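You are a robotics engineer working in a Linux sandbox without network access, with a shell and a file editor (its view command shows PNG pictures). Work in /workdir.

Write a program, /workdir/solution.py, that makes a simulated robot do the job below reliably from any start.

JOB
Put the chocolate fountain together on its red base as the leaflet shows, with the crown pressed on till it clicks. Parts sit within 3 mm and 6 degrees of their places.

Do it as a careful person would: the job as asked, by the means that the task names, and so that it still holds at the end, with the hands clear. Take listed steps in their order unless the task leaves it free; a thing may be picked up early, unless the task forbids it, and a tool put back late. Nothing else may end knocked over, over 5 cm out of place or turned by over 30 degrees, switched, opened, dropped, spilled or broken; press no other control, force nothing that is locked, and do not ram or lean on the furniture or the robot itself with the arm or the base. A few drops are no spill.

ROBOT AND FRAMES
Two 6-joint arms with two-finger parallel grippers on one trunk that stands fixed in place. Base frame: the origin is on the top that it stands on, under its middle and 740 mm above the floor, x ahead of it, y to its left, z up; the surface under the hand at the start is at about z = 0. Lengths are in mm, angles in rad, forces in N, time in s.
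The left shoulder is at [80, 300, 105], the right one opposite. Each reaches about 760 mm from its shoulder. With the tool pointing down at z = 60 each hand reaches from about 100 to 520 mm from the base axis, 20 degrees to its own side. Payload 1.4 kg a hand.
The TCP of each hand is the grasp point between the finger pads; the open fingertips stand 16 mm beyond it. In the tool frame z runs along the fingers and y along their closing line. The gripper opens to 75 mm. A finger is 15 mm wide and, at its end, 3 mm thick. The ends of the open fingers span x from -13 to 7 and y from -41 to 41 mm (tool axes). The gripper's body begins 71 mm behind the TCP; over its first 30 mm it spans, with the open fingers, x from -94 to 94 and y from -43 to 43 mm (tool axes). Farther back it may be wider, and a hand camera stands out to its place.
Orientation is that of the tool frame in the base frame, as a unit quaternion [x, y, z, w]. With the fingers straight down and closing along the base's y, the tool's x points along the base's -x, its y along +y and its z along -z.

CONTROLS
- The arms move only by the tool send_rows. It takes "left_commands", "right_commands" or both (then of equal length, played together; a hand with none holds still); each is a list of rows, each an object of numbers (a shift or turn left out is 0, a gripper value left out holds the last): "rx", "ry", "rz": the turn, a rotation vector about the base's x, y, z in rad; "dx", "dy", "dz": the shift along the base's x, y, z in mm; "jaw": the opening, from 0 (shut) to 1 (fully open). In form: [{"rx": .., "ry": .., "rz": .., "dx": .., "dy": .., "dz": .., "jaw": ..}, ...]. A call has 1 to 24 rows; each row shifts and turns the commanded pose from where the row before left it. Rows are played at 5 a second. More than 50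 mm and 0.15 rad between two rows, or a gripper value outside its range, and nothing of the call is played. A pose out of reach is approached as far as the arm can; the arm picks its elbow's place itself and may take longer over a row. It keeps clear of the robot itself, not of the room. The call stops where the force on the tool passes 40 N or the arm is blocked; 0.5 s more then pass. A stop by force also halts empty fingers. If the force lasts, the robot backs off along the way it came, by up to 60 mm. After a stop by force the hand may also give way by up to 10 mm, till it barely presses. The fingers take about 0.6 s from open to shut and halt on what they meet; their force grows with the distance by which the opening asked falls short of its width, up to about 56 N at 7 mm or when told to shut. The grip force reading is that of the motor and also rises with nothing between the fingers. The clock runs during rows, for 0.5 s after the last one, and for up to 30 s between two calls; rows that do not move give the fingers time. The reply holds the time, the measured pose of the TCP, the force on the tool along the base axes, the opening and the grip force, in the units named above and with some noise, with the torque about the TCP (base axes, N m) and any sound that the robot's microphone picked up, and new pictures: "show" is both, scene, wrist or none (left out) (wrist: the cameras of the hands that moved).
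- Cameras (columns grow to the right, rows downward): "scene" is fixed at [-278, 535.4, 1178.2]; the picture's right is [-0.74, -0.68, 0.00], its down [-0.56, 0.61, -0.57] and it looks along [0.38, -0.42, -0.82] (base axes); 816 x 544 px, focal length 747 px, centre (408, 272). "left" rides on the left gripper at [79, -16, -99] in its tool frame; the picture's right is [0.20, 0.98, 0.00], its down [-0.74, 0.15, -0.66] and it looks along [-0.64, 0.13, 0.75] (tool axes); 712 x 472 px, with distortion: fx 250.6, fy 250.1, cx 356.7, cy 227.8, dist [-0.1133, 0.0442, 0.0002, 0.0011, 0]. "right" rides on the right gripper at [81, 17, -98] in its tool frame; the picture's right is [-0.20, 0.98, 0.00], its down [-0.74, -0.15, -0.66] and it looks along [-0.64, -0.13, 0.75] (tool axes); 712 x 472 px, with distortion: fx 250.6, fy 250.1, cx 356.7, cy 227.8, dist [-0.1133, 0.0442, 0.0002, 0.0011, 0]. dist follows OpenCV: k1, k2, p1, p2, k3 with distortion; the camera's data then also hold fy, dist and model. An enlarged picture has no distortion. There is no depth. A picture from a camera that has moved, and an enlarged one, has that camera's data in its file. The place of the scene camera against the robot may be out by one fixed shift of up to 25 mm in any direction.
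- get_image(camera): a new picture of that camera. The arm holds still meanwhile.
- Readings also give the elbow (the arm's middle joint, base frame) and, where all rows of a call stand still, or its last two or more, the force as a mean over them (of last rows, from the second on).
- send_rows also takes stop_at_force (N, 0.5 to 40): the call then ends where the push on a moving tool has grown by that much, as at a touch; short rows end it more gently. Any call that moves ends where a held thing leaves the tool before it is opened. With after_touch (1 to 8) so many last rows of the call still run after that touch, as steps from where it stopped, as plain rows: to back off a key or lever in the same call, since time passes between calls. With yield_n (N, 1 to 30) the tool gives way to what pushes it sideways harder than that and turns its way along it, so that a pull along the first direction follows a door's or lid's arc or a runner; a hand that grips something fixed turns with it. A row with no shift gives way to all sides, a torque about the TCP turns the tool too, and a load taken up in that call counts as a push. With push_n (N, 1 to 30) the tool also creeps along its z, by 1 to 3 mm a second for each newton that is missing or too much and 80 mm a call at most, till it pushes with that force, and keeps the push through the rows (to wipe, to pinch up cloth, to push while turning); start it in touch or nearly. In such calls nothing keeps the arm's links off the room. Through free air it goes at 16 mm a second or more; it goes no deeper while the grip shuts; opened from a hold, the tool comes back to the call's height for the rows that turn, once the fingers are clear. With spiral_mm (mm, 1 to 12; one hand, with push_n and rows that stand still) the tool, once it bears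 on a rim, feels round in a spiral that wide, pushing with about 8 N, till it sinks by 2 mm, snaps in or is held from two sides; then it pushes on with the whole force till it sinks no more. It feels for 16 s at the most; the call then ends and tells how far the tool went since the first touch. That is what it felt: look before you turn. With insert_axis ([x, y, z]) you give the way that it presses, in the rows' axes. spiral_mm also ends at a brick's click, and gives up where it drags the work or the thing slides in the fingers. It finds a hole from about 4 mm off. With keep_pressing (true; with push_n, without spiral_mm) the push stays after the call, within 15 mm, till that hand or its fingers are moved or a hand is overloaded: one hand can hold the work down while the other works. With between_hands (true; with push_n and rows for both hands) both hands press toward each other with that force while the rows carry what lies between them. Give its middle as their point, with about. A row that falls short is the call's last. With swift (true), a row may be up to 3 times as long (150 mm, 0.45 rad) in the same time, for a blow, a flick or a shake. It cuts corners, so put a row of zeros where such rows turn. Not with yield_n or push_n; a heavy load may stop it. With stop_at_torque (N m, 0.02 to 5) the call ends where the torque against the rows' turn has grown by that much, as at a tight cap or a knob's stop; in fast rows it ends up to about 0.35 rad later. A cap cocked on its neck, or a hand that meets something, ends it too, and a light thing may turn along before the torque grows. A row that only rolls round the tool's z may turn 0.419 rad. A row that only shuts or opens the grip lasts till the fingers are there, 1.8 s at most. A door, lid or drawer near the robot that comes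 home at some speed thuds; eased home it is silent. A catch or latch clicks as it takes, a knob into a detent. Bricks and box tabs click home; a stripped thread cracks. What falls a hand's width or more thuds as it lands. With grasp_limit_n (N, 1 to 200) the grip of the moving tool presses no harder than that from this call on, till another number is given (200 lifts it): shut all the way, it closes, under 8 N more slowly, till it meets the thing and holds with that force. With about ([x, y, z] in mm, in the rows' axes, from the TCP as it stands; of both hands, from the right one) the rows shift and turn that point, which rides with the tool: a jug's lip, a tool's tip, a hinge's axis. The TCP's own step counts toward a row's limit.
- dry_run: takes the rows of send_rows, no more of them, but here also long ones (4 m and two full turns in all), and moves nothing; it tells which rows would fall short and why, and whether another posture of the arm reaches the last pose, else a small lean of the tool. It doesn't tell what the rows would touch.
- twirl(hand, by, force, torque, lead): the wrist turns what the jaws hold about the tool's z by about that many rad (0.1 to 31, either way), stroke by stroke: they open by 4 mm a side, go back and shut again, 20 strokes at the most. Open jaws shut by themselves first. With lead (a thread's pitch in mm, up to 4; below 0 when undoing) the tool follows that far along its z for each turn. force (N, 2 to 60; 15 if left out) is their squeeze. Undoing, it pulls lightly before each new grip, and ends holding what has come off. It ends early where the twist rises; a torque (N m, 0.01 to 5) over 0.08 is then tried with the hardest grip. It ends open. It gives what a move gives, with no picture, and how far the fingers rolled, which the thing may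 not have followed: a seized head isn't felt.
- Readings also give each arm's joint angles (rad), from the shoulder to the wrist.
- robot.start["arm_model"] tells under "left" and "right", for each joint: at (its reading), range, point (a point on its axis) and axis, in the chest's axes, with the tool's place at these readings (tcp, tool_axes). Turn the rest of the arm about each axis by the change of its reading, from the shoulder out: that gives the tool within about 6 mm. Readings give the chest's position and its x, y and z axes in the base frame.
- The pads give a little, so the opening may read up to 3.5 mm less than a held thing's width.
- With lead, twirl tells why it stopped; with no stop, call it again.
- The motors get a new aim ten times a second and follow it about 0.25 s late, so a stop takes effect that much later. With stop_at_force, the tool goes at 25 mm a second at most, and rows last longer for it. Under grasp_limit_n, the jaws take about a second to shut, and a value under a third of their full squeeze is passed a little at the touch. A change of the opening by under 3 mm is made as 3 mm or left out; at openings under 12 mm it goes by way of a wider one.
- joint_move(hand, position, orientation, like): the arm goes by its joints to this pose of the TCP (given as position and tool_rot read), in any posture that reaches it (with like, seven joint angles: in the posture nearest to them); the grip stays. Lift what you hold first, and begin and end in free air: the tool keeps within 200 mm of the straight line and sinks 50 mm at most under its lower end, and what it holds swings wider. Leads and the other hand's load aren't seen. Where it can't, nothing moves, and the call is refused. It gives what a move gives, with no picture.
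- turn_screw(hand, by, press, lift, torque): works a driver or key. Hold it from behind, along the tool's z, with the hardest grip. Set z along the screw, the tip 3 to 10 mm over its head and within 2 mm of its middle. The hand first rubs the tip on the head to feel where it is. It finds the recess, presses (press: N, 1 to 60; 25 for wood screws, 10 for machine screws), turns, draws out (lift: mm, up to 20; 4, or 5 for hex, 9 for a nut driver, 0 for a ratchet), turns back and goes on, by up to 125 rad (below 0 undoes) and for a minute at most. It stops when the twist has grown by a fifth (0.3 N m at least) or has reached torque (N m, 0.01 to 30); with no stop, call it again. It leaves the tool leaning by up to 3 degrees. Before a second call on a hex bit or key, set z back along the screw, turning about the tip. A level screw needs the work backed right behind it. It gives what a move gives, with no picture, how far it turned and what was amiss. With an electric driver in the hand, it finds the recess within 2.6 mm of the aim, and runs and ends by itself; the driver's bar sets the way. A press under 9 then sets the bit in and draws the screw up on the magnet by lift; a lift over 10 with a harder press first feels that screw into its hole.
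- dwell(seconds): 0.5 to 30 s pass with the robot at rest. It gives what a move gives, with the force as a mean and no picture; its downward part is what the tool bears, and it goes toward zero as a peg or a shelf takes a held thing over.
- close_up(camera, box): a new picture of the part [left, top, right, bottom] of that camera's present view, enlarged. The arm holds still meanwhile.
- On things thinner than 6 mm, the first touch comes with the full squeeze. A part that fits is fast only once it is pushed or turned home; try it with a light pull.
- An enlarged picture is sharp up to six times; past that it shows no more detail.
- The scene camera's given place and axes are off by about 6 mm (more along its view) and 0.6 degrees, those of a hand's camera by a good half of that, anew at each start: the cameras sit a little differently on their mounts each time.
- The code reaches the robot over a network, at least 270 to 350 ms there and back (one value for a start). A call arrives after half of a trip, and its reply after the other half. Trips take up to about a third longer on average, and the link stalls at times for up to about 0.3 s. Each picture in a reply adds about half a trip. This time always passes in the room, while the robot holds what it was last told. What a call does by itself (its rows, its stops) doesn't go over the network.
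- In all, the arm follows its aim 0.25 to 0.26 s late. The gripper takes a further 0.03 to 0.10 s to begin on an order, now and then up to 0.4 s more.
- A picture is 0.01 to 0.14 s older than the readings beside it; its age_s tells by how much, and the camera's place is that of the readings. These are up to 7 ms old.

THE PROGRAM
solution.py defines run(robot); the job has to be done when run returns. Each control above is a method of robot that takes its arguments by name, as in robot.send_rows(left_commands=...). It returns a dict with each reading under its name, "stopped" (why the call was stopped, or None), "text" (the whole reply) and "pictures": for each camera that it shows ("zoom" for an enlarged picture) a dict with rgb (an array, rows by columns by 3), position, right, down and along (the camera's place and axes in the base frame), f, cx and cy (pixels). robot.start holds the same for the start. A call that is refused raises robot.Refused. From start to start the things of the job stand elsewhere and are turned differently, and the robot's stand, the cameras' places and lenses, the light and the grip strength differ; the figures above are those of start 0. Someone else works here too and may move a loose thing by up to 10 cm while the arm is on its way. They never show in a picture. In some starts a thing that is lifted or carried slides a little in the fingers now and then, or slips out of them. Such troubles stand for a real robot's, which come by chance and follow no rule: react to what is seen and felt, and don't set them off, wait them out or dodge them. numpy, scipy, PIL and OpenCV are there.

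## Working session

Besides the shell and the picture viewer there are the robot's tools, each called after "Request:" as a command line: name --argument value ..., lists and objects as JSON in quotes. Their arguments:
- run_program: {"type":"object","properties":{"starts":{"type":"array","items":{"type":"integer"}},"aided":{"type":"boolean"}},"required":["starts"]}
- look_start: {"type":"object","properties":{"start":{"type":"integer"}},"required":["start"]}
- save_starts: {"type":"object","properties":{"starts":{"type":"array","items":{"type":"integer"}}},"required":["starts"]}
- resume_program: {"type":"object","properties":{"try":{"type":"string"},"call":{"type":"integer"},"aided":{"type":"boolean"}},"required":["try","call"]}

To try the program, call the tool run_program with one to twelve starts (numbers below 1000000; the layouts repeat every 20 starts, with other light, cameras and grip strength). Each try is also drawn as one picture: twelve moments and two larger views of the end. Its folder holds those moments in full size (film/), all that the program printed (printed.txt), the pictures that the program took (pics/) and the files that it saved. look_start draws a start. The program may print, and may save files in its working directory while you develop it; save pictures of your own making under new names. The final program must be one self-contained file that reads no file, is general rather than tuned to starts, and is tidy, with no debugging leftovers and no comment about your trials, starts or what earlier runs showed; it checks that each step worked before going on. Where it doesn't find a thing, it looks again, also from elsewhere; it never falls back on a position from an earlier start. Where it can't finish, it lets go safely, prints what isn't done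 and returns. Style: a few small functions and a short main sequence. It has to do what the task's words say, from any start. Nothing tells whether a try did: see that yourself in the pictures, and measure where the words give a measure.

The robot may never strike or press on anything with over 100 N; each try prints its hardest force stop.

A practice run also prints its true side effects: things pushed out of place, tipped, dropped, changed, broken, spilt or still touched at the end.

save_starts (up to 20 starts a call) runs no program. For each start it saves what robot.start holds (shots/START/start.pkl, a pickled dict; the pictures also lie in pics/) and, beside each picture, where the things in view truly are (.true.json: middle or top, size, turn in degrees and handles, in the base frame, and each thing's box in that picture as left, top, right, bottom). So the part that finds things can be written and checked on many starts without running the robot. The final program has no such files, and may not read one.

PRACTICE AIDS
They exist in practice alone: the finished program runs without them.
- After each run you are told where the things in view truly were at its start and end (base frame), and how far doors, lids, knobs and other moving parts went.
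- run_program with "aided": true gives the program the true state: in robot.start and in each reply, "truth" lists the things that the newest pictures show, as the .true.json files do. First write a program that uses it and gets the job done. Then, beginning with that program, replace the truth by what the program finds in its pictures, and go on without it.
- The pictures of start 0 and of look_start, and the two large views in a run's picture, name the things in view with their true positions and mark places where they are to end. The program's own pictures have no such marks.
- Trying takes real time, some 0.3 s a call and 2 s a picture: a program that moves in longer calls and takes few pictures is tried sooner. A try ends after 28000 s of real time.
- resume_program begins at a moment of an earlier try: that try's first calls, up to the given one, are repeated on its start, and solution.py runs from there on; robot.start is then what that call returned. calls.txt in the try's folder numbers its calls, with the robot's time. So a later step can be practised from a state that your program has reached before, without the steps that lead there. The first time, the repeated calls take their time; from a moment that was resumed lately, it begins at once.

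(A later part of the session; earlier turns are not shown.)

```bash
cd /workdir/dev; ls; wc -l p*.py sol.py; cat p1_geom.py
```

```text
__pycache__
ba.py
brief.sh
build.sh
cam0.py
cams.pkl
ed.py
fing.py
harness.py
joff.py
kin.py
lib0.py
old
p1_geom.py
p2_view.py
p3_arm.py
p4_world.py
p5_plan.py
p6_job.py
prof.pkl
refit.py
rf.py
scene8.npy
shapes0.py
shots.pkl
show.py
sol.py
t_aug.py
t_aug2.py
t_base.py
t_blk.py
t_dbg.py
t_disc.py
t_keep.py
t_lag.py
t_mark.py
t_plan.py
t_probe.py
t_q.py
t_reach.py
t_route.py
t_side.py
t_sim.py
t_sl.py
t_sl2.py
t_steps.py
t_survey.py
tools.py
util.py
vis.py
wrapper.py
   260 p1_geom.py
   213 p2_view.py
   177 p3_arm.py
   235 p4_world.py
   179 p5_plan.py
   410 p6_job.py
  1474 sol.py
  2948 total
"""Put the chocolate fountain together on its red base, in the leaflet's order.

Every part is round, so it is found and followed by fitting its outline in the hand cameras' pictures.
One Kalman filter holds the parts' poses together with the arms' and cameras' errors.
Lengths are in mm, angles in rad, poses are 4 x 4 matrices, twists are (shift, turn).
"""
from collections import namedtuple
from contextlib import suppress
from itertools import product

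import cv2
import numpy as np
from scipy.spatial import ConvexHull
from scipy.spatial.distance import cdist
from scipy.spatial.transform import Rotation

DEG = np.pi / 180
UP = np.array([0.0, 0.0, 1.0])
TRAY_FLOOR, LEAFLET_FOOT = 5.0, 455.0
WORK_AREA = np.array([[120.0, -600.0], [500.0, 740.0]])


class Trouble(Exception):
    """A step did not work."""


class Slipped(Trouble):
    """The held part has left the fingers."""


# ---------------------------------------------------------------- geometry

def unit(v):
    return v / np.maximum(np.linalg.norm(v, axis=-1, keepdims=True), 1e-9)


def frame(R=np.eye(3), p=(0, 0, 0)):
    R, p = np.asarray(R), np.asarray(p)
    T = np.zeros(np.broadcast_shapes(R.shape[:-2], p.shape[:-1]) + (4, 4))
    T[..., :3, :3], T[..., :3, 3], T[..., 3, 3] = R, p, 1
    return T


def inv(T):
    return np.linalg.inv(T)


def spun(T, D):
    return D @ np.swapaxes(T[..., :3, :3], -1, -2)


def moved(T, P):
    return spun(T, P) + T[..., None, :3, 3]


def turn(w):
    return Rotation.from_rotvec(w).as_matrix()


def nudged(T, twist):
    return frame(turn(twist[..., 3:]) @ T[..., :3, :3], T[..., :3, 3] + twist[..., :3])


def twist_between(A, B):
    R = B[..., :3, :3] @ np.swapaxes(A[..., :3, :3], -1, -2)
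    return np.concatenate([B[..., :3, 3] - A[..., :3, 3], Rotation.from_matrix(R).as_rotvec()], -1)


def raised(T, height):
    return T @ frame(p=height * UP)


def upright(T, height):
    """The pose T stood up straight at that height, with its turn about the vertical kept."""
    return frame(turn(np.arctan2(T[1, 0], T[0, 0]) * UP), [T[0, 3], T[1, 3], height])


def hold(yaw, dip):
    """Tool axes with the closing line level: the fingers point along yaw and dip below the horizon."""
    z = np.stack([np.cos(yaw) * np.cos(dip), np.sin(yaw) * np.cos(dip), -np.sin(dip) + 0 * yaw], -1)
    y = np.stack([-np.sin(yaw), np.cos(yaw), 0 * yaw], -1) + 0 * z
    return np.stack([np.cross(y, z), y, z], -1)


def line(A, B, count=12):
    return nudged(A, np.linspace(0, 1, count + 1)[1:, None] * twist_between(A, B))


def from_segment(P, a, b):
    """Distances of points from the stretch between a and b."""
    a, d = a[..., None, :], (b - a)[..., None, :]
    share = np.clip(((P - a) * d).sum(-1) / (d * d).sum(-1), 0, 1)
    return np.linalg.norm(P - a - share[..., None] * d, axis=-1)


def lever(offset, R=np.eye(3)):
    """Matrix that carries a twist given in axes R to the point that lies offset from its pivot."""
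    return np.block([[R, np.cross(R.T, offset).T], [np.zeros((3, 3)), R]])


def spread(xy, z, tilt, yaw=0.0):
    return np.array([xy, xy, z, tilt * DEG, tilt * DEG, yaw * DEG])


# ---------------------------------------------------------------- shapes

class Lathe:
    """A solid of revolution. Profile rows are (radius, height, how clearly that corner shows).

    tint is the share of it that shows its own colour, and sure the score from which a match is believed."""
    turns, loose_yaw = [0.0], 0.1

    def __init__(self, colour, profile, tint=0.6, sure=0.42):
        self.colour, self.tint, self.sure = colour, tint, sure
        self.r, self.z, self.crease = np.array(profile, float).T
        self.dr, self.dz = np.diff(self.r), np.diff(self.z)
        self.normal = unit(np.column_stack([self.dz, -self.dr]))
        self.radius, self.height = self.r.max(), self.z.max()
        self.middle = UP * self.height / 2
        self.drums = [(r, z) for r, z in zip(self.r, self.z) if not ((self.r >= r) & (self.z >= z) & (self.r + self.z > r + z)).any()]

    def outline(self, eye, step):
        """Points, directions and weights of the lines that an eye at that place would see."""
        far, bearing = np.hypot(*eye[:2]), np.arctan2(eye[1], eye[0])
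        lines = [self.ring(i, far, eye[2], step) for i in range(1, len(self.r) - 1)]
        lines += [self.flank(i, far, eye[2], step, side) for i in range(len(self.dr)) for side in (-1, 1)]
        P, D, W = map(np.concatenate, zip(*lines))
        R = turn(bearing * UP).T
        return P @ R, D @ R, W

    def ring(self, i, far, high, step):
        r, z, (before, after) = self.r[i], self.z[i], self.normal[i - 1:i + 1]
        count = int(np.clip(2 * np.pi * r / step, 10, 160))
        a = (np.arange(count) + 0.5) * 2 * np.pi / count
        faces = [n[0] * (far * np.cos(a) - r) + n[1] * (high - z) > 0 for n in (before, after)]
        convex = before[0] * after[1] > before[1] * after[0]
        W = np.where(faces[0] != faces[1], 1.0 * convex, self.crease[i] * faces[0])
        W = W * min(1, 2 * np.pi * r / step / count)
        c, s, W = np.cos(a[W > 0]), np.sin(a[W > 0]), W[W > 0]
        return np.column_stack([r * c, r * s, z + 0 * c]), np.column_stack([-s, c, 0 * c]), W

    def flank(self, i, far, high, step, side):
        out, up = self.normal[i]
        c = (self.r[i] - up * (high - self.z[i]) / max(out, 1e-6)) / far
        count = round(np.hypot(self.dr[i], self.dz[i]) / step) if out > 0.05 and abs(c) < 1 else 0
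        t = (np.arange(count)[:, None] + 0.5) / max(count, 1)
        radial = np.array([c, side * np.sqrt(max(1 - c * c, 0)), 0])
        along = radial * self.dr[i] + UP * self.dz[i]
        return radial * self.r[i] + UP * self.z[i] + t * along, unit(along) + 0 * t, np.ones(count)

    def hides(self, eye, P):
        """Which points lie behind this solid."""
        d, r0, z0, dr, dz = P - eye, self.r[:-1], self.z[:-1], self.dr, self.dz
        m, s = r0 * dz + dr * (eye[2] - z0), dr * d[:, 2:]
        A = (d[:, :2] ** 2).sum(1)[:, None] * dz * dz - s * s + 1e-12
        B = (d[:, :2] @ eye[:2])[:, None] * dz * dz - m * s
        square = B * B - A * (eye[:2] @ eye[:2] * dz * dz - m * m)
        t = (np.multiply.outer([-1, 1], np.sqrt(np.maximum(square, 0))) - B) / A
        x, y, z = (eye[k] + t * d[:, k:k + 1] for k in range(3))
        u = np.where(dz == 0, np.hypot(x, y) - r0, z - z0) / np.where(dz == 0, dr, dz)
        before = (t > 0) & (t < 1 - 1.5 / np.linalg.norm(d, axis=1)[:, None])
        return (((square > 0) | (dz == 0)) & before & (u >= 0) & (u <= 1)).any((0, 2))

    def distance(self, P):
        r, z = np.hypot(P[..., :1], P[..., 1:2]) - self.r[:-1], P[..., 2:] - self.z[:-1]
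        u = np.clip((r * self.dr + z * self.dz) / (self.dr ** 2 + self.dz ** 2), 0, 1)
        return np.hypot(r - u * self.dr, z - u * self.dz).min(-1)

    def skin(self):
        """Points spread over the outer surface."""
        heights = np.linspace(0, self.height, int(self.height / 15) + 2)
        top = self.z.argmax() + 1
        radii = [max(12, self.r[np.abs(self.z - z) < 9].max(initial=0), np.interp(z, self.z[1:top], self.r[1:top]))
                 for z in heights]
        return np.array([[r * np.cos(a), r * np.sin(a), z] for r, z in zip(radii, heights)
                         for a in np.linspace(0, 2 * np.pi, int(r / 5) + 4, endpoint=False)])


class Screw(Lathe):
    """A lathe shape with one right-handed flight round it."""
    FLIGHT, PITCH, THICK, FROM, TO = 11.45, 18.35, 1.3, 25.2, 154.5
    turns, loose_yaw = np.arange(4) * np.pi / 2, 25.0

    def __init__(self, colour, profile):
        super().__init__(colour, profile, sure=0.36)
        self.drums = [(self.FLIGHT, self.height)]

    def outline(self, eye, step):
        count = int((self.TO - self.FROM) / self.PITCH * 2 * np.pi * self.FLIGHT / step / 1.3)
        z = np.linspace(self.FROM, self.TO, count)
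        a, rise = 2 * np.pi * (z - self.FROM) / self.PITCH, self.PITCH / (2 * np.pi * self.FLIGHT)
        out, along = np.column_stack([np.cos(a), np.sin(a), 0 * a]), np.column_stack([-np.sin(a), np.cos(a), rise + 0 * a])
        P = self.FLIGHT * out + z[:, None] * UP
        P[:, 2] -= self.THICK / 2 * np.sign(((eye - P) * out).sum(1) * ((eye - P) * np.cross(out, along)).sum(1))
        broadside = np.linalg.norm(np.cross(unit(eye - P), unit(along)), axis=1)
        core = super().outline(eye, step)
        weight = core[2] * np.where((core[0][:, 2] > self.FROM) & (core[0][:, 2] < self.TO), 0.3, 1)
        return np.vstack([core[0], P]), np.vstack([core[1], unit(along)]), np.r_[weight, 0.7 * broadside ** 2]


class Hull:
    """A convex solid, grown by a margin."""

    def __init__(self, points, margin):
        self.planes = ConvexHull(points).equations - [0, 0, 0, margin]

    def hides(self, eye, P):
        pace = (P - eye) @ self.planes[:, :3].T
        t = -(self.planes @ np.append(eye, 1)) / np.where(np.abs(pace) < 1e-9, 1e-9, pace)
        return np.where(pace < 0, t, 0).max(1) < np.where(pace > 0, t, 1).min(1).clip(None, 1)


class Fingers:
    """The two fingers at an opening, in the tool frame. Their outline tells where the hand camera sits."""
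    EDGE = np.array([[6.6, 23.1, -48.4], [6.7, 7.4, -10.9], [6.4, 2.6, 16], [6.4, 0, 16], [-4.7, 0, 16],
                     [-18.2, 0.1, 1], [-37.2, 1.5, -20], [-51.9, 2.5, -36]])
    SOLID = np.array([[7, 0, 16], [-5, 0, 16], [7, 3, 16], [7, 0, -66], [7, 24, -66], [7, 24, -48],
                      [-88, 0, -66], [-88, 24, -66]])
    colour, tint, middle = "dark", 0.0, np.zeros(3)

    def __init__(self, opening):
        self.sides = [(np.array([1, s, 1]), np.array([0, s * opening / 2, 0])) for s in (-1, 1)]

    def outline(self, eye, step):
        P, D = [], []
        for mirror, shift in self.sides:
            corners = self.EDGE * mirror + shift
            for a, b in zip(corners, corners[1:]):
                count = max(2, round(np.linalg.norm(b - a) / step))
                P += [a + (b - a) * (k + 0.5) / count for k in range(count)]
                D += [unit(b - a)] * count
        return np.array(P), np.array(D), np.ones(len(P))

    def hides(self, eye, P):
        return np.zeros(len(P), bool)

    def solids(self, margin):
        body = [[x, y, z] for x in (10, -94) for y in (-62, 62) for z in (-61, -200)]
        return [Hull(body, margin)] + [Hull(self.SOLID * m + s, margin) for m, s in self.sides]


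def tier(radius):
    return Lathe("pale", [(18, 18, 0), (radius - 1.5, 0, 0), (radius, 0, 1), (radius - 2, 6, 0), (0.61 * radius + 8.25, 17, 0),
                          (20.5, 24, 0.5), (20.5, 34, 1), (16.5, 34, 1), (16.5, 18, 1), (18, 18, 0)])


BASE = Lathe("red", [(0, 0, 0), (65.2, 0, 0), (73, 8, 0), (75, 12.6, 0), (73.6, 30.6, 0), (72, 52, 0), (64.3, 65.8, 0),
                     (62.6, 67.4, 0), (56, 68, 0), (56, 70, 1), (12, 70, 0.3), (12, 88, 0.3), (10, 90, 0.3),
                     (4, 90, 0.3), (4, 106, 0.3), (2, 108, 0.3), (0, 108, 0)], tint=0.1, sure=0.37)
BASIN = Lathe("pale", [(12.3, 0, 0), (52.5, 0, 0), (61.3, 4.3, 0), (79.2, 34.1, 0), (84, 36, 1), (84, 38, 1),
                       (77.5, 38, 1), (59, 7, 0), (51, 4, 0), (16.7, 4, 0.3), (16.7, 18, 0.5), (15.2, 19.6, 0.5),
                       (12.3, 19.6, 1), (12.3, 0, 0)], sure=0.34)
AUGER = Screw("pale", [(4.5, 0, 0), (10.6, 0, 1), (10.6, 21, 1), (4.5, 21, 0), (4.5, 164.5, 0.5), (0, 164.5, 0)])
TOWER = Lathe("pale", [(17, 0, 0), (21.6, 0, 1), (21.6, 64.3, 0.5), (20.5, 65.3, 0.5), (16, 65.3, 0.5),
                       (16, 188, 0.5), (14.5, 190, 0.5), (12.7, 190, 1), (12.7, 66, 0)])
SLEEVE = Lathe("red", [(16.4, 0, 0), (19.9, 0, 0), (20.6, 0.7, 0.3), (20.6, 30, 1), (16.4, 30, 1), (16.4, 0, 0)], tint=0.9)
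CROWN = Lathe("pale", [(16.5, 0, 0), (20.5, 0, 1), (20.5, 17, 0), (27, 26, 0.3), (27, 30, 1), (24.9, 30, 1),
                       (18, 19.5, 0.5), (12, 19.5, 1), (12, 17, 0.5), (16.5, 17, 0), (16.5, 0, 0)])
TIERS = LARGE, MIDDLE, SMALL = tier(58), tier(48), tier(39)
```

```bash
cd /workdir/dev; cat p2_view.py
```

```text
# ---------------------------------------------------------------- pictures

class View:
    """One picture, with the camera's lens and what is measured in it."""

    def __init__(self, picture):
        self.rgb = picture["rgb"]
        self.image = cv2.GaussianBlur(22 * np.sqrt(self.rgb.astype(np.float32) + 12), (0, 0), 0.8)
        self.focal = np.array([picture["f"], picture.get("fy", picture["f"])])
        self.centre = np.array([picture["cx"], picture["cy"]])
        self.distortion = picture.get("dist", np.zeros(5))
        self.size = np.array(self.rgb.shape[1::-1])
        axes = np.column_stack([picture["right"], picture["down"], picture["along"]])
        self.given = frame(Rotation.from_matrix(axes).as_matrix(), picture["position"])
        self.maps = {}

    def project(self, P):
        k1, k2, p1, p2, _ = self.distortion
        depth = np.maximum(P[..., 2], 1.0)
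        a, b = P[..., 0] / depth, P[..., 1] / depth
        r2 = np.minimum(a * a + b * b, 4)
        gain = 1 + r2 * (k1 + k2 * r2) + 2 * (p1 * b + p2 * a)
        return np.stack([a * gain + p2 * r2, b * gain + p1 * r2], -1) * self.focal + self.centre

    def trace(self, P, D):
        """Pixels of outline points given in the camera's frame, and the normals there."""
        uv = self.project(P)
        along = unit(self.project(P + 0.05 * D) - uv)
        return uv, along[..., ::-1] * [-1, 1]

    def inside(self, uv):
        return ((uv > 3) & (uv < self.size - 4)).all(-1)

    def box(self, P):
        """A box in the picture's proportions round points given in the camera's frame."""
        uv = np.clip(self.project(P), 0, self.size)
        low, high = uv.min(0) - 9, uv.max(0) + 9
        half = self.size / 2 * np.clip(((high - low) / self.size).max(), 1 / 5, 1)
        middle = np.clip((low + high) / 2, half, self.size - half)
        return [int(round(x)) for x in (*(middle - half), *(middle + half))]

    def pixels(self, uv):
        ij = np.clip(np.round(uv), 0, self.size - 1).astype(int)
        return ij[..., 1], ij[..., 0]

    def sample(self, uv):
        return cv2.remap(self.image, uv.astype(np.float32), None, cv2.INTER_LINEAR, borderMode=cv2.BORDER_REPLICATE)

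    def colour(self, name):
        if name not in self.maps:
            r, g, b = np.moveaxis(cv2.GaussianBlur(self.rgb.astype(np.float32), (0, 0), 1.2) + 4, 2, 0)
            self.maps["red"] = np.clip(2 * (r / (g + b) - 0.95), 0, 1)
            self.maps["pale"] = np.clip(2 - np.abs(np.log(r / g)) / 0.11, 0, 1) * np.clip(g / 30 - 1, 0, 1)
            self.maps["dark"] = np.clip(2 - g / 70, 0, 1)
        return self.maps[name]

    def edge_map(self, slack):
        """For 8 directions: how much of an edge lies within slack pixels, beyond what clutter would give."""
        if slack not in self.maps:
            gx, gy = (cv2.Sobel(self.image, -1, *d, scale=1 / 8) for d in ((1, 0), (0, 1)))
            xx, yy, xy = (gx * gx).sum(2), (gy * gy).sum(2), (gx * gy).sum(2)
            slope, angle = np.sqrt(xx + yy), np.arctan2(2 * xy, xx - yy)
            ridge = np.clip(2 * slope / (cv2.blur(slope, (7, 7)) + 1) - 1.6, 0, 1) * slope / (slope + 4)
            disc = cv2.getStructuringElement(cv2.MORPH_ELLIPSE, (2 * slack + 1,) * 2)
            layers = []
            for k in range(8):
                layer = cv2.dilate(ridge * np.clip(2 * np.cos(angle - k * np.pi / 4) - 0.8, 0, 1), disc)
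                layer = cv2.GaussianBlur(layer, (0, 0), 0.5 + slack / 2)
                layers.append(layer - 0.7 * cv2.blur(layer, (12 * slack + 19,) * 2))
            self.maps[slack] = np.stack(layers, -1)
        return self.maps[slack]

    def tint(self, shape, T, P, size=0.7):
        """Share of the shape's own colour along its outline drawn at another size, for one pose or many."""
        uv = self.project(moved(T, size * P[::3] + (1 - size) * shape.middle))
        return (self.colour(shape.colour)[self.pixels(uv)] * self.inside(uv)).mean(-1)

    def likeness(self, shape, T, outline, slack):
        """Rough score of an outline at many poses."""
        P, D, W = outline
        uv, n = self.trace(moved(T, P), spun(T, D))
        direction = np.round(np.arctan2(n[..., 1], n[..., 0]) * 8 / np.pi).astype(int) % 8
        edges = self.edge_map(slack)[(*self.pixels(uv), direction)] * self.inside(uv)
        return edges @ W / W.sum() + 0.3 * np.minimum(self.tint(shape, T, P), 0.6)

    def nearest_edges(self, uv, n, reach):
        """Offset along n of the best colour step near each pixel, and how clear that step is."""
        s = 0.5 * np.arange(-int(2 * reach) - 3, int(2 * reach) + 4)
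        across, along = uv[:, None] + s[:, None] * n[:, None], n[:, None, ::-1] * [1, -1]
        left, mid, right = (self.sample(across + k * along) for k in (-2, 0, 2))
        mean = (left + mid + right) / 3
        step = np.linalg.norm(mean[:, 2:] - mean[:, :-2], axis=2)
        askew = np.linalg.norm(right - left, axis=2)[:, 2:-2] / 4
        low, top, high, s = step[:, :-2], step[:, 1:-1], step[:, 2:], s[2:-2]
        clear = top ** 2 / (top ** 2 + 12 + 8 * askew ** 2) * ((top >= low) & (top > high))
        best = np.arange(len(uv)), (clear * top ** 0.25 * np.exp(-(s / reach) ** 2)).argmax(1)
        shift = 0.25 * (high - low)[best] / np.maximum((2 * top - low - high)[best], 1e-6)
        return s[best[1]] + shift.clip(-0.5, 0.5), clear[best]


def visible_outline(view, shape, T, others, spacing=5):
    """Outline of a shape at pose T in the camera's frame, without what is hidden; also the share that shows."""
    eye = inv(T)[:3, 3]
    P, D, W = shape.outline(eye, spacing * np.linalg.norm(eye - shape.middle) / view.focal[0])
    shows = ~shape.hides(eye, P)
    whole, seen = W[shows].sum(), moved(T, P)
    shows &= view.inside(view.project(seen)) & (seen[:, 2] > 20)
    for solid, place in others:
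        back = inv(place)
        shows[shows] = ~solid.hides(back[:3, 3], moved(back, seen[shows]))
    return (P[shows], D[shows], W[shows]), W[shows].sum() / max(whole, 1)


def thinned(outline, count):
    keep = np.unique(np.linspace(0, len(outline[0]) - 1, count).astype(int))
    return tuple(a[keep] for a in outline)


def pixel_rates(view, T, outline):
    """Pixels and normals of an outline, and how far it moves along them for each component of a twist."""
    P = moved(T, outline[0])
    uv, n = view.trace(P, spun(T, outline[1]))
    G = np.stack([((view.project(P + 0.05 * e) - uv) * n).sum(1) / 0.05 for e in np.eye(3)], 1)
    return uv, n, np.hstack([G, np.cross(P - T[:3, 3], G)])


def rough_guesses(view, shape, T, cov, outline):
    """A few likely twists of the pose T, from random trials drawn ever closer round the best ones."""
    outline = thinned(outline, 110)
    rates = pixel_rates(view, T, outline)[2]
    motion, prior = rates.T @ rates / len(rates), np.linalg.inv(cov)
    blur = 2 * np.sqrt(np.trace(motion @ cov))
    guesses, random = np.zeros((1, 6)), np.random.default_rng(0)
    while blur > 0.8:
        count = 2500 if blur > 16 else 600
        root = np.linalg.cholesky(np.linalg.inv(0.7 * prior + motion / blur ** 2))
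        trials = np.resize(guesses, (count, 6)) + random.normal(size=(count, 6)) @ root.T
        trials[:len(guesses)] = guesses
        score = view.likeness(shape, nudged(T, trials), outline, 4 if blur > 8 else 2 if blur > 2.5 else 1)
        score -= 0.002 * ((trials @ prior) * trials).sum(1)
        guesses, blur = trials[np.argsort(-score)[:12]], min(blur * 0.55, 15) if blur < 60 else blur * 0.4
    distinct = [guesses[0]]
    for guess in [*guesses[1:], np.zeros(6)]:
        if min(np.abs(rates @ (guess - other)).mean() for other in distinct) > 1.0:
            distinct.append(guess)
    return distinct[:3]


class Fit:
    """A shape's pose in the camera's frame, drawn onto the picture's edges from a first guess."""

    def __init__(self, view, shape, T, cov, others, twist):
        prior, self.quality, self.merit = np.linalg.inv(cov), 0.0, -1.0
        scale = view.focal[0] / np.linalg.norm(moved(T, shape.middle[None]))
        grain = np.hypot(0.6, 0.15 * scale)
        for k, reach in enumerate(grain * np.array([6, 5, 4, 3, 3, 2.5, 2.5])):
            self.pose = nudged(T, twist)
            if k in (0, 3):
                outline, self.share = visible_outline(view, shape, self.pose, others, 4)
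            if len(outline[0]) < 10:
                return
            uv, n, rates = pixel_rates(view, self.pose, outline)
            offset, clear = view.nearest_edges(uv, n, reach)
            weight = outline[2] * clear / (1 + (offset / (0.45 * reach)) ** 2) ** 2
            trust = weight * min(1, 50 / outline[2].sum()) / (0.8 * grain) ** 2
            self.information = rates.T @ (rates * trust[:, None])
            twist = twist + np.linalg.solve(self.information + prior, rates.T @ (trust * offset) - prior @ twist)
        self.pose, self.support = nudged(T, twist), weight.sum()
        self.tint = view.tint(shape, self.pose, outline[0])
        self.quality = self.support / outline[2].sum() + 0.1 * (shape.colour == "red" and self.tint > 0.85)
        self.surprise = twist @ prior @ twist
        self.merit = self.quality + 0.3 * min(self.tint, 0.4) - 0.004 * self.surprise
        self.likeness = self.quality + 0.5 * min(self.tint - shape.tint, 0)

    def good(self):
        return self.quality > 0.3 and self.support > 8 and self.surprise < 40


def best_fit(view, shape, T, cov, others):
    """The best fit near pose T, or None if the shape is not in view there."""
    outline, _ = visible_outline(view, shape, T, others)
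    if outline[2].sum() < 12:
        return None
    fits = [Fit(view, shape, T, cov, others, twist) for twist in rough_guesses(view, shape, T, cov, outline)]
    return max(fits, key=lambda fit: fit.merit)


def likely_places(view, camera, shape, height, count=4):
    """Poses in the work area at which the shape, upright at that height, best matches the picture."""
    eye, back = camera[:3, 3], inv(camera)
    poses, scores = [np.zeros((0, 4, 4))], [[]]
    for far in np.arange(max(70, shape.radius + 20), 520, 4.0):
        a = np.arange(-np.pi, np.pi, 3.5 / far)
        places = np.column_stack([eye[0] - far * np.cos(a), eye[1] - far * np.sin(a), height + 0 * a])
        middle = moved(back, places + shape.middle)
        ok = view.inside(view.project(middle)) & (middle[:, 2] > 40) & in_work_area(places)
        for yaw in shape.turns if ok.any() else []:
            local = np.array([far * np.cos(yaw), -far * np.sin(yaw), eye[2] - height])
            P, D, W = shape.outline(local, 4 * np.linalg.norm(local) / view.focal[0])
            shows = ~shape.hides(local, P)
            poses.append(frame(turn((a[ok, None] + yaw) * UP), places[ok]))
            scores.append(view.likeness(shape, back @ poses[-1], thinned((P[shows], D[shows], W[shows]), 70), 2))
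    poses, best = np.concatenate(poses)[np.argsort(-np.concatenate(scores))], []
    while len(poses) and len(best) < count:
        best.append(poses[0])
        poses = poses[np.linalg.norm(poses[:, :3, 3] - poses[0, :3, 3], axis=1) > 30]
    return best


def in_work_area(P):
    return ((P[..., :2] > WORK_AREA[0]) & (P[..., :2] < WORK_AREA[1])).all(-1)
```

```bash
cd /workdir/dev; cat p3_arm.py p4_world.py
```

```text
# ---------------------------------------------------------------- arms

JOINTS = [0, 1, 3, 4, 5, 6]
STIFFNESS = np.array([2e5, 2e5, 2e5, 1e4, 1e4, 1e4])  # N mm per rad
UNSEEN_FLEX = 0.2  # the give that the readings don't show, as a share of the give that they do


class Chain:
    """An arm's kinematics in the base frame, for many postures at once."""

    def __init__(self, model, chest):
        self.rest, self.limits = np.array(model["at"])[JOINTS], np.array(model["range"])[JOINTS]
        self.points = moved(chest, np.array(model["point"])[JOINTS])
        self.axes = spun(chest, unit(np.array(model["axis"])[JOINTS]))
        self.tool = chest @ frame(Rotation.from_matrix(np.transpose(model["tool_axes"])).as_matrix(), model["tcp"])
        self.foot = self.points[0] * [1, 1, 0]

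    def forward(self, q):
        """Tool pose, and each joint's point and axis."""
        T, points, axes = frame(p=np.zeros(q.shape[:-1] + (3,))), [], []
        for k, (point, axis) in enumerate(zip(self.points, self.axes)):
            points.append(moved(T, point[None])[..., 0, :])
            axes.append(spun(T, axis[None])[..., 0, :])
            R = turn((q[..., k:k + 1] - self.rest[k]) * axis)
            T = T @ frame(R, point - R @ point)
        return T @ self.tool, np.stack(points, -2), np.stack(axes, -2)

    def jacobian(self, q, about=None):
        T, points, axes = self.forward(q)
        about = T[..., None, :3, 3] if about is None else about
        return T, np.swapaxes(np.concatenate([np.cross(axes, about - points), axes], -1), -1, -2)

    def wrist(self, T):
        """Where the wrist is from the first joint's axis, on which the arm's bearing would be undefined."""
        return (T[..., :3, 3] - 185 * T[..., :3, 2] - self.foot)[..., :2]

    def solve(self, T):
        """Joint angles for tool poses, and by how much they miss."""
        wrist = self.wrist(T)
        q = np.zeros(T.shape[:-2] + (6,)) + [0, 0.2, 1.6, 0.3, np.pi / 2, 0]
        q[..., 0] = self.rest[0] + self.axes[0, 2] * np.arctan2(wrist[..., 1], wrist[..., 0])
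        scale = np.array([1, 1, 1, 200, 200, 200])
        for _ in range(30):
            here, J = self.jacobian(q)
            miss, J = twist_between(here, T) * scale, J * scale[:, None]
            Jt = np.swapaxes(J, -1, -2)
            step = np.linalg.solve(Jt @ J + 30 * np.eye(6), Jt @ miss[..., None])[..., 0]
            step /= np.maximum(1, np.abs(step).max(-1, keepdims=True) / 0.45)
            q, last = np.clip(q + step, *self.limits.T), q
            if np.abs(q - last).max() < 2e-4:
                break
        return q, np.linalg.norm(miss, axis=-1)

    def room(self, q):
        """How far postures are from the joints' ends and, with 200 mm counting as 1, the hand from its own arm."""
        T, points, _ = self.forward(q)
        hand = moved(T, np.array([[81, -16 * np.sign(self.foot[1]), -113], [-12, 51, -76], [-12, -51, -76]]))
        own = [(self.foot + [0, -85, 10], self.foot + [0, 85, 10], 72), (self.foot, self.points[0], 88),
               (points[..., 1, :], points[..., 2, :], 70)]
        gap = np.min([from_segment(hand, a, b).min(-1) - radius for a, b, radius in own], 0)
        gap = np.minimum(gap, np.linalg.norm(self.wrist(T), axis=-1) - 40)
        low, high = self.limits.T
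        return np.min([gap / 200, (q - low - [0, 0, 0.1, 0, 0, 0]).min(-1), (high - q).min(-1)], 0)


class Arm:
    """One arm: its readings, its commanded pose, and the errors that turn readings into true poses."""

    def __init__(self, robot, side, index):
        start = robot.start
        self.robot, self.side, self.index = robot, side, index
        self.chain = Chain(start["arm_model"][side], frame(np.transpose(start["chest axes"]), start["chest position"]))
        self.offsets, self.shift, self.travelled = np.zeros(6), np.zeros(3), np.zeros(6)
        self.load, self.least_opening = None, 0.0
        self.q = np.array(start[side + "_joint angles"])[JOINTS]
        self.read(start)
        self.aim, self.lens = self.reading, View(start["pictures"][side])
        self.given_mount = self.mount = inv(self.reading) @ self.lens.given

    def read(self, reply):
        side = self.side
        q = np.array(reply[side + "_joint angles"])[JOINTS]
        self.travelled += np.abs(q - self.q)
        self.q, self.opening = q, reply[side + "_opening"]
        self.reading = frame(Rotation.from_quat(reply[side + "_tool_rot"]).as_matrix(), reply[side + "_position"])
        self.force = np.array(reply[side + "_wrist_force"])
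        if self.load and any(sound in str(reply.get("heard")) for sound in ("snap", "click")):
            self.load.clicked = True

    def correction(self, q):
        """What turns a read tool pose into the true one, at these read joint angles."""
        return frame(p=self.shift) @ self.chain.forward(q + self.offsets)[0] @ inv(self.chain.forward(q)[0])

    @property
    def hand(self):
        return self.correction(self.q) @ self.reading

    @property
    def camera(self):
        return self.hand @ self.mount

    def postures(self, poses):
        """True joint angles for true tool poses, and the room that the arm has left there."""
        q, miss = self.chain.solve(frame(p=-self.shift) @ poses)
        return q, np.where(miss < 1, self.chain.room(q - self.offsets), -miss / 100)

    def as_read(self, poses):
        return inv(self.correction(self.postures(poses)[0] - self.offsets)) @ poses

    def commands(self, aims, **jaw):
        """The rows that lead from the present command through these read poses."""
        steps = twist_between(np.array([self.aim, *aims[:-1]]), np.array(aims)).tolist()
        return {self.side + "_commands": [dict(zip(("dx", "dy", "dz", "rx", "ry", "rz"), step), **jaw) for step in steps]}

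    def reaches(self, poses):
        """Whether the robot itself finds a way of true tool poses to be within reach."""
        some = poses[np.linspace(0, len(poses) - 1, 24).round().astype(int)]
        return "fall short" not in self.robot.dry_run(**self.commands(self.as_read(some)))["text"]

    def play(self, aims, rest=1, **jaw):
        """Command these read poses, one per row. Returns why the arm stopped short of them, if it did."""
        aims = [*aims] + [aims[-1] if len(aims) else self.aim] * rest
        for first in range(0, len(aims), 24):
            batch = aims[first:first + 24]
            reply = self.robot.send_rows(**self.commands(batch, **jaw))
            stopped = reply["stopped"] or ("out of reach" if "out of reach" in reply["text"] else None)
            self.read(reply)
            if stopped:
                self.read(self.robot.dwell(seconds=1))
            self.aim = self.reading if stopped else batch[-1]
            if self.load and self.opening < self.least_opening:
                raise Slipped(f"the {self.load.name} slipped out of the fingers")
            if stopped and ("blocked" not in stopped or np.linalg.norm((batch[-1] - self.reading)[:3, 3]) > 12):
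                return stopped

    def follow(self, poses, pace=28.0):
        """Move through true tool poses that lie close together, easing in and out."""
        way = np.concatenate([self.aim[None], self.as_read(poses)])
        steps = twist_between(way[:-1], way[1:])
        cost = np.maximum(np.linalg.norm(steps[:, :3], axis=1) / pace, np.linalg.norm(steps[:, 3:], axis=1) / 0.09)
        clock = np.concatenate([[0], np.cumsum(cost + 1e-6)])
        t = np.linspace(0, 1, int(1.25 * clock[-1]) + 3)[1:]
        at = np.interp(t - 0.04 * np.sin(2 * np.pi * t), clock / clock[-1], np.arange(len(way)))
        k = np.minimum(at.astype(int), len(steps) - 1)
        return self.play(nudged(way[k], steps[k] * (at - k)[:, None]))

    def miss(self, pose, point):
        """The twist, about a point that rides with the tool, from the read pose to a true pose."""
        at = frame(p=point)
        return twist_between(self.reading @ at, self.as_read(pose[None])[0] @ at)

    def giving(self, force, point):
        """The twist by which the command has to lead, for a point that rides with the tool to push with a force."""
        J = self.chain.jacobian(self.q, (self.reading @ frame(p=point))[:3, 3])[1]
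        return J @ (force @ J[:3] / STIFFNESS)

    def shove(self, twist, point=np.zeros(3), pace=6.0):
        """Shift the command by a twist about a point that rides with the tool."""
        at = frame(p=point)
        count = int(max(np.linalg.norm(twist[:3]) / pace, np.linalg.norm(twist[3:]) / 0.04)) + 1
        return self.play(line(self.aim @ at, nudged(self.aim @ at, twist), count) @ inv(at))

    def settle(self, pose, point, within, tries=8):
        """Go to a near pose, adding to the command what friction and sag leave over."""
        added = np.zeros(6)
        for k in range(tries):
            miss = self.miss(pose, point)
            sizes = np.array([np.linalg.norm(miss[:2]), abs(miss[2]) - 1, np.linalg.norm(miss[3:]) / DEG - 0.2])
            twist = miss * np.repeat(np.where(sizes > 2.5, 1, 0.75) * (sizes > 0.6 * within), [2, 1, 3])
            added += twist * (k > 0)
            if sizes.max() < within or np.linalg.norm(added[:3]) > 10 or self.shove(twist, point, 5 + sizes.max() / 5):
                break

    def jaws(self, opening):
        if abs(opening - self.opening) > 2:
            self.play([], rest=4, jaw=opening / 75)


# ---------------------------------------------------------------- what is where

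Offer = namedtuple("Offer", "score part pose")


class Part:
    """A part's shape and its pose: in the base frame, or in the tool frame of the arm that holds it."""

    def __init__(self, name, shape, floor=TRAY_FLOOR, pose=None):
        self.name, self.shape, self.floor, self.pose = name, shape, floor, pose
        self.holder = self.index = self.carrier = self.origin = None
        self.floor_doubt, self.covered, self.clicked = 0.3, False, False

    @property
    def place(self):
        return self.holder.hand @ self.pose if self.holder else self.pose

    def rides_on(self, other):
        return self is other or self.carrier is not None and self.carrier.rides_on(other)


class World:
    """The filter. For each arm it holds joint offsets, a shift and the camera's mount; for each part a pose."""
    ARM_DOUBT = np.r_[0.7 * DEG, [1.3 * DEG] * 2, [2.5 * DEG] * 3, [5.0] * 3, [4.0] * 3, [0.3 * DEG] * 3]

    def __init__(self, robot, parts):
        self.robot, self.parts, self.base = robot, parts, parts[0]
        self.arms = [Arm(robot, side, np.arange(15) + 15 * k) for k, side in enumerate(("left", "right"))]
        for k, part in enumerate(parts):
            part.index = np.arange(6) + 30 + 6 * k
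        self.cov = np.diag(np.r_[self.ARM_DOUBT, self.ARM_DOUBT, np.ones(6 * len(parts))] ** 2)

    def known(self):
        return [part for part in self.parts if part.pose is not None]

    def missing(self):
        return [part for part in self.parts if part.pose is None]

    def stack(self):
        return [part for part in self.known() if part.rides_on(self.base)]

    def forget(self, part):
        """A part has gone from where it was; it may now be on the tray or on the table beside it."""
        part.pose = part.holder = part.carrier = None
        part.floor, part.floor_doubt = TRAY_FLOOR / 2, TRAY_FLOOR / 2

    def other(self, arm):
        return self.arms[arm is self.arms[0]]

    def shake(self, part, sigma):
        """Allow for a part having moved by about sigma in its own axes, together with all that it carries."""
        root = np.zeros((len(self.cov), 6))
        for rider in self.known():
            if rider.rides_on(part):
                root[rider.index] = lever((rider.pose - part.pose)[:3, 3], part.pose[:3, :3]) * sigma
        self.cov = self.cov + root @ root.T

    def put(self, part, pose, sigma, holder=None, carrier=None):
        """Set a part's pose anew; it shares the error of its carrier."""
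        part.pose, part.holder, part.carrier = pose, holder, carrier
        change = np.eye(len(self.cov))
        change[part.index] = 0
        if carrier:
            change[np.ix_(part.index, carrier.index)] = lever((pose - carrier.pose)[:3, 3])
        self.cov = change @ self.cov @ change.T
        self.shake(part, sigma)

    def influence(self, arm, part, T):
        """How each state moves a pose T that the arm's camera sees: of a part, or of the hand's own fingers."""
        S, seen = np.zeros((6, len(self.cov))), arm.mount[:3, :3].T
        S[:, arm.index[9:]] = -lever(T[:3, 3], seen)
        if part is None:
            return S
        to_camera = lever(np.zeros(3), arm.camera[:3, :3].T)
        S[:, part.index] = to_camera @ lever(np.zeros(3), part.holder.hand[:3, :3]) if part.holder else to_camera
        for mover, sign in ((arm, -1), (part.holder, 1)):
            if mover:
                J = mover.chain.jacobian(mover.q + mover.offsets, part.place[:3, 3] - mover.shift)[1]
                S[:, mover.index[:9]] += sign * to_camera @ np.hstack([J, np.eye(6, 3)])
        return S

    def correct(self, change):
        for arm in self.arms:
            d = change[arm.index]
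            arm.offsets, arm.shift, arm.mount = arm.offsets + d[:6], arm.shift + d[6:9], nudged(arm.mount, d[9:])
        for part in self.known():
            part.pose = nudged(part.pose, change[part.index])

    def seen_pose(self, arm, part):
        return inv(arm.mount) if part is None else inv(arm.camera) @ part.place

    def blockers(self, arm, part):
        """Everything else that may hide a part, or the fingers, with its pose in the camera's frame."""
        solids = [(other.shape, self.seen_pose(arm, other)) for other in self.known() if other is not part]
        for owner in self.arms if part else []:
            margin = 6 if owner is not arm else 0.7 if part is arm.load else 2
            solids += [(hull, inv(arm.camera) @ owner.hand) for hull in Fingers(owner.opening).solids(margin)]
        return solids

    def expect(self, arm, part):
        """A part's pose as the camera should see it, how the states move it, and its covariance."""
        T = self.seen_pose(arm, part)
        S = self.influence(arm, part, T)
        blur, depth = 0.05 + np.linalg.norm(T[:3, 3]) ** 2 / 3e5, np.r_[0.007 * T[:3, 3], 0, 0, 0]
        noise = np.diag([blur] * 3 + [0.1 * DEG] * 3) ** 2 + np.outer(depth, depth) * (part is not None)
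        return T, S, S @ self.cov @ S.T + noise

    def fit(self, arm, view, part):
        T, _, cov = self.expect(arm, part)
        shape = Fingers(arm.opening) if part is None else part.shape
        return best_fit(view, shape, T, cov, self.blockers(arm, part))

    def accept(self, arm, part, fit):
        T, S, cov = self.expect(arm, part)
        gain = self.cov @ S.T
        self.correct(gain @ np.linalg.solve(cov, twist_between(T, fit.pose)))
        self.cov = self.cov - gain @ np.linalg.solve(np.eye(6) + fit.information @ cov, fit.information) @ gain.T
        self.cov = (self.cov + self.cov.T) / 2

    def picture(self, arm, points=None):
        """A new picture from an arm's camera; given points, it is enlarged to hold just those."""
        if points is None:
            picture = self.robot.get_image(camera=arm.side)["pictures"][arm.side]
        else:
            box = arm.lens.box(moved(inv(arm.camera), points))
            picture = self.robot.close_up(camera=arm.side, box=box)["pictures"]["zoom"]
        view = View(picture)
        arm.reading = view.given @ inv(arm.given_mount)
        for each in self.arms:
            way, index = np.minimum(each.travelled, 1.0) ** 0.7, each.index[:9]
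            drift = np.r_[(0.01 + 0.1 * way.max() + 0.25 * way) * DEG, [0.03 + 0.8 * way.max()] * 3]
            self.cov[index, index] += drift ** 2
            each.travelled = np.zeros(6)
        return view

    def measure(self, arm, view, part):
        """Fit one part, or the fingers, and take the fit in if it is good."""
        fit = self.fit(arm, view, part)
        if fit is None or not fit.good():
            return None
        self.accept(arm, part, fit)
        return fit

    def observe(self, arm, view, parts=None):
        """Measure these parts, or all that are near, the largest in the picture first. Returns the good fits."""
        def extent(part):
            T = self.seen_pose(arm, part)
            return visible_outline(view, part.shape, T, [], 12)[0][2].sum() * (np.linalg.norm(T[:3, 3]) < 520)
        sizes = {part: extent(part) for part in parts or self.known() if not part.covered}
        order = sorted((part for part in sizes if sizes[part] > 4), key=sizes.get, reverse=True)
        fits = {part: self.measure(arm, view, part) for part in order}
        return {part: fit for part, fit in fits.items() if fit}

    def seek(self, arm, view, part, sigma):
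        """Measure a part that may have moved by about sigma. Nothing changes unless it is found."""
        cov = self.cov
        self.shake(part, sigma)
        found = self.measure(arm, view, part)
        self.cov = self.cov if found else cov
        return bool(found)

    def forget_absent(self, arm, view, seen):
        """Forget the loose parts that should be in plain view, but aren't among those seen nor close by."""
        for part in self.known():
            T = self.seen_pose(arm, part)
            loose = not (part in seen or part.holder or part.rides_on(self.base)) and np.linalg.norm(T[:3, 3]) < 330
            if loose and visible_outline(view, part.shape, T, self.blockers(arm, part))[1] > 0.8:
                if not self.seek(arm, view, part, spread(8, 1, 0.5, part.shape.loose_yaw)):
                    self.forget(part)

    def find_stack(self, arm, view):
        """Search a picture for a fountain that has been moved, by its basin or else its bare base."""
        stack = self.stack()
        probe, poses, cov = stack[:2][-1], [part.pose for part in stack], self.cov
        for pose in likely_places(view, arm.camera, probe.shape, probe.pose[2, 3]):
            shift = frame(p=(pose - probe.pose)[:3, 3])
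            for part in stack:
                part.pose = shift @ part.pose
            self.shake(self.base, spread(10, 0.3, 0.1))
            fit = self.fit(arm, view, probe)
            if fit and fit.good() and fit.likeness > probe.shape.sure + 0.04:
                self.accept(arm, probe, fit)
                return True
            self.cov = cov
            for part, old in zip(stack, poses):
                part.pose = old
        return False

    def vacant(self, part, pose):
        return all(np.linalg.norm((other.pose - pose)[:2, 3]) > 0.7 * (other.shape.radius + part.shape.radius)
                   for other in self.known() if other is not part and not other.holder)

    def stand(self, arm, part, pose):
        """Put a part where a search with this arm's camera found it."""
        slack = 6 + 500 * np.sqrt(np.diag(self.cov)[arm.index[3]])
        self.put(part, pose, spread(slack, part.floor_doubt, 0.1, part.shape.loose_yaw))

    def try_place(self, arm, view, part, pose):
        """The fit of an unplaced part, were it standing about there, and the pose that this would give it."""
        cov = self.cov
        self.stand(arm, part, pose)
        fit = self.fit(arm, view, part)
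        part.pose, self.cov = None, cov
        if fit and fit.quality > 0.2 and fit.share > 0.55:
            return Offer(fit.likeness, part, upright(arm.camera @ fit.pose, part.floor))

    def discover(self, arm, view):
        """Search a picture for the parts whose place is unknown, and confirm each match in an enlarged one."""
        def wanted():
            return {part.shape: part for part in self.missing()[::-1]}
        offers = [self.try_place(arm, view, part, pose) for part in wanted().values()
                  for pose in likely_places(view, arm.camera, part.shape, part.floor) if self.vacant(part, pose)]
        offers = sorted((offer for offer in offers if offer and offer.score > 0.3), key=lambda offer: -offer.score)
        while offers:
            spot = offers[0].pose
            rivals = [offer for offer in offers if np.linalg.norm((offer.pose - spot)[:3, 3]) < 25]
            offers = [offer for offer in offers if np.linalg.norm((offer.pose - spot)[:3, 3]) >= 25]
            rivals = {offer.part.shape: offer.pose for offer in rivals[::-1]}
            if any(shape in TIERS for shape in rivals):
                rivals = {shape: spot for shape in TIERS} | rivals
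            rivals = {wanted()[shape]: pose for shape, pose in rivals.items() if shape in wanted()}
            if any(self.vacant(part, pose) for part, pose in rivals.items()):
                self.confirm(arm, rivals)

    def confirm(self, arm, rivals):
        """Decide in an enlarged picture which of these parts, if any, stands at its supposed pose."""
        view = self.picture(arm, np.vstack([moved(pose, part.shape.skin()) for part, pose in rivals.items()]))
        offers = [self.try_place(arm, view, part, pose) for part, pose in rivals.items()]
        best = max(filter(None, offers), key=lambda offer: offer.score, default=None)
        if best and best.score > best.part.shape.sure and self.vacant(best.part, best.pose):
            self.stand(arm, best.part, best.pose)
            if not self.measure(arm, view, best.part):
                best.part.pose = None
```

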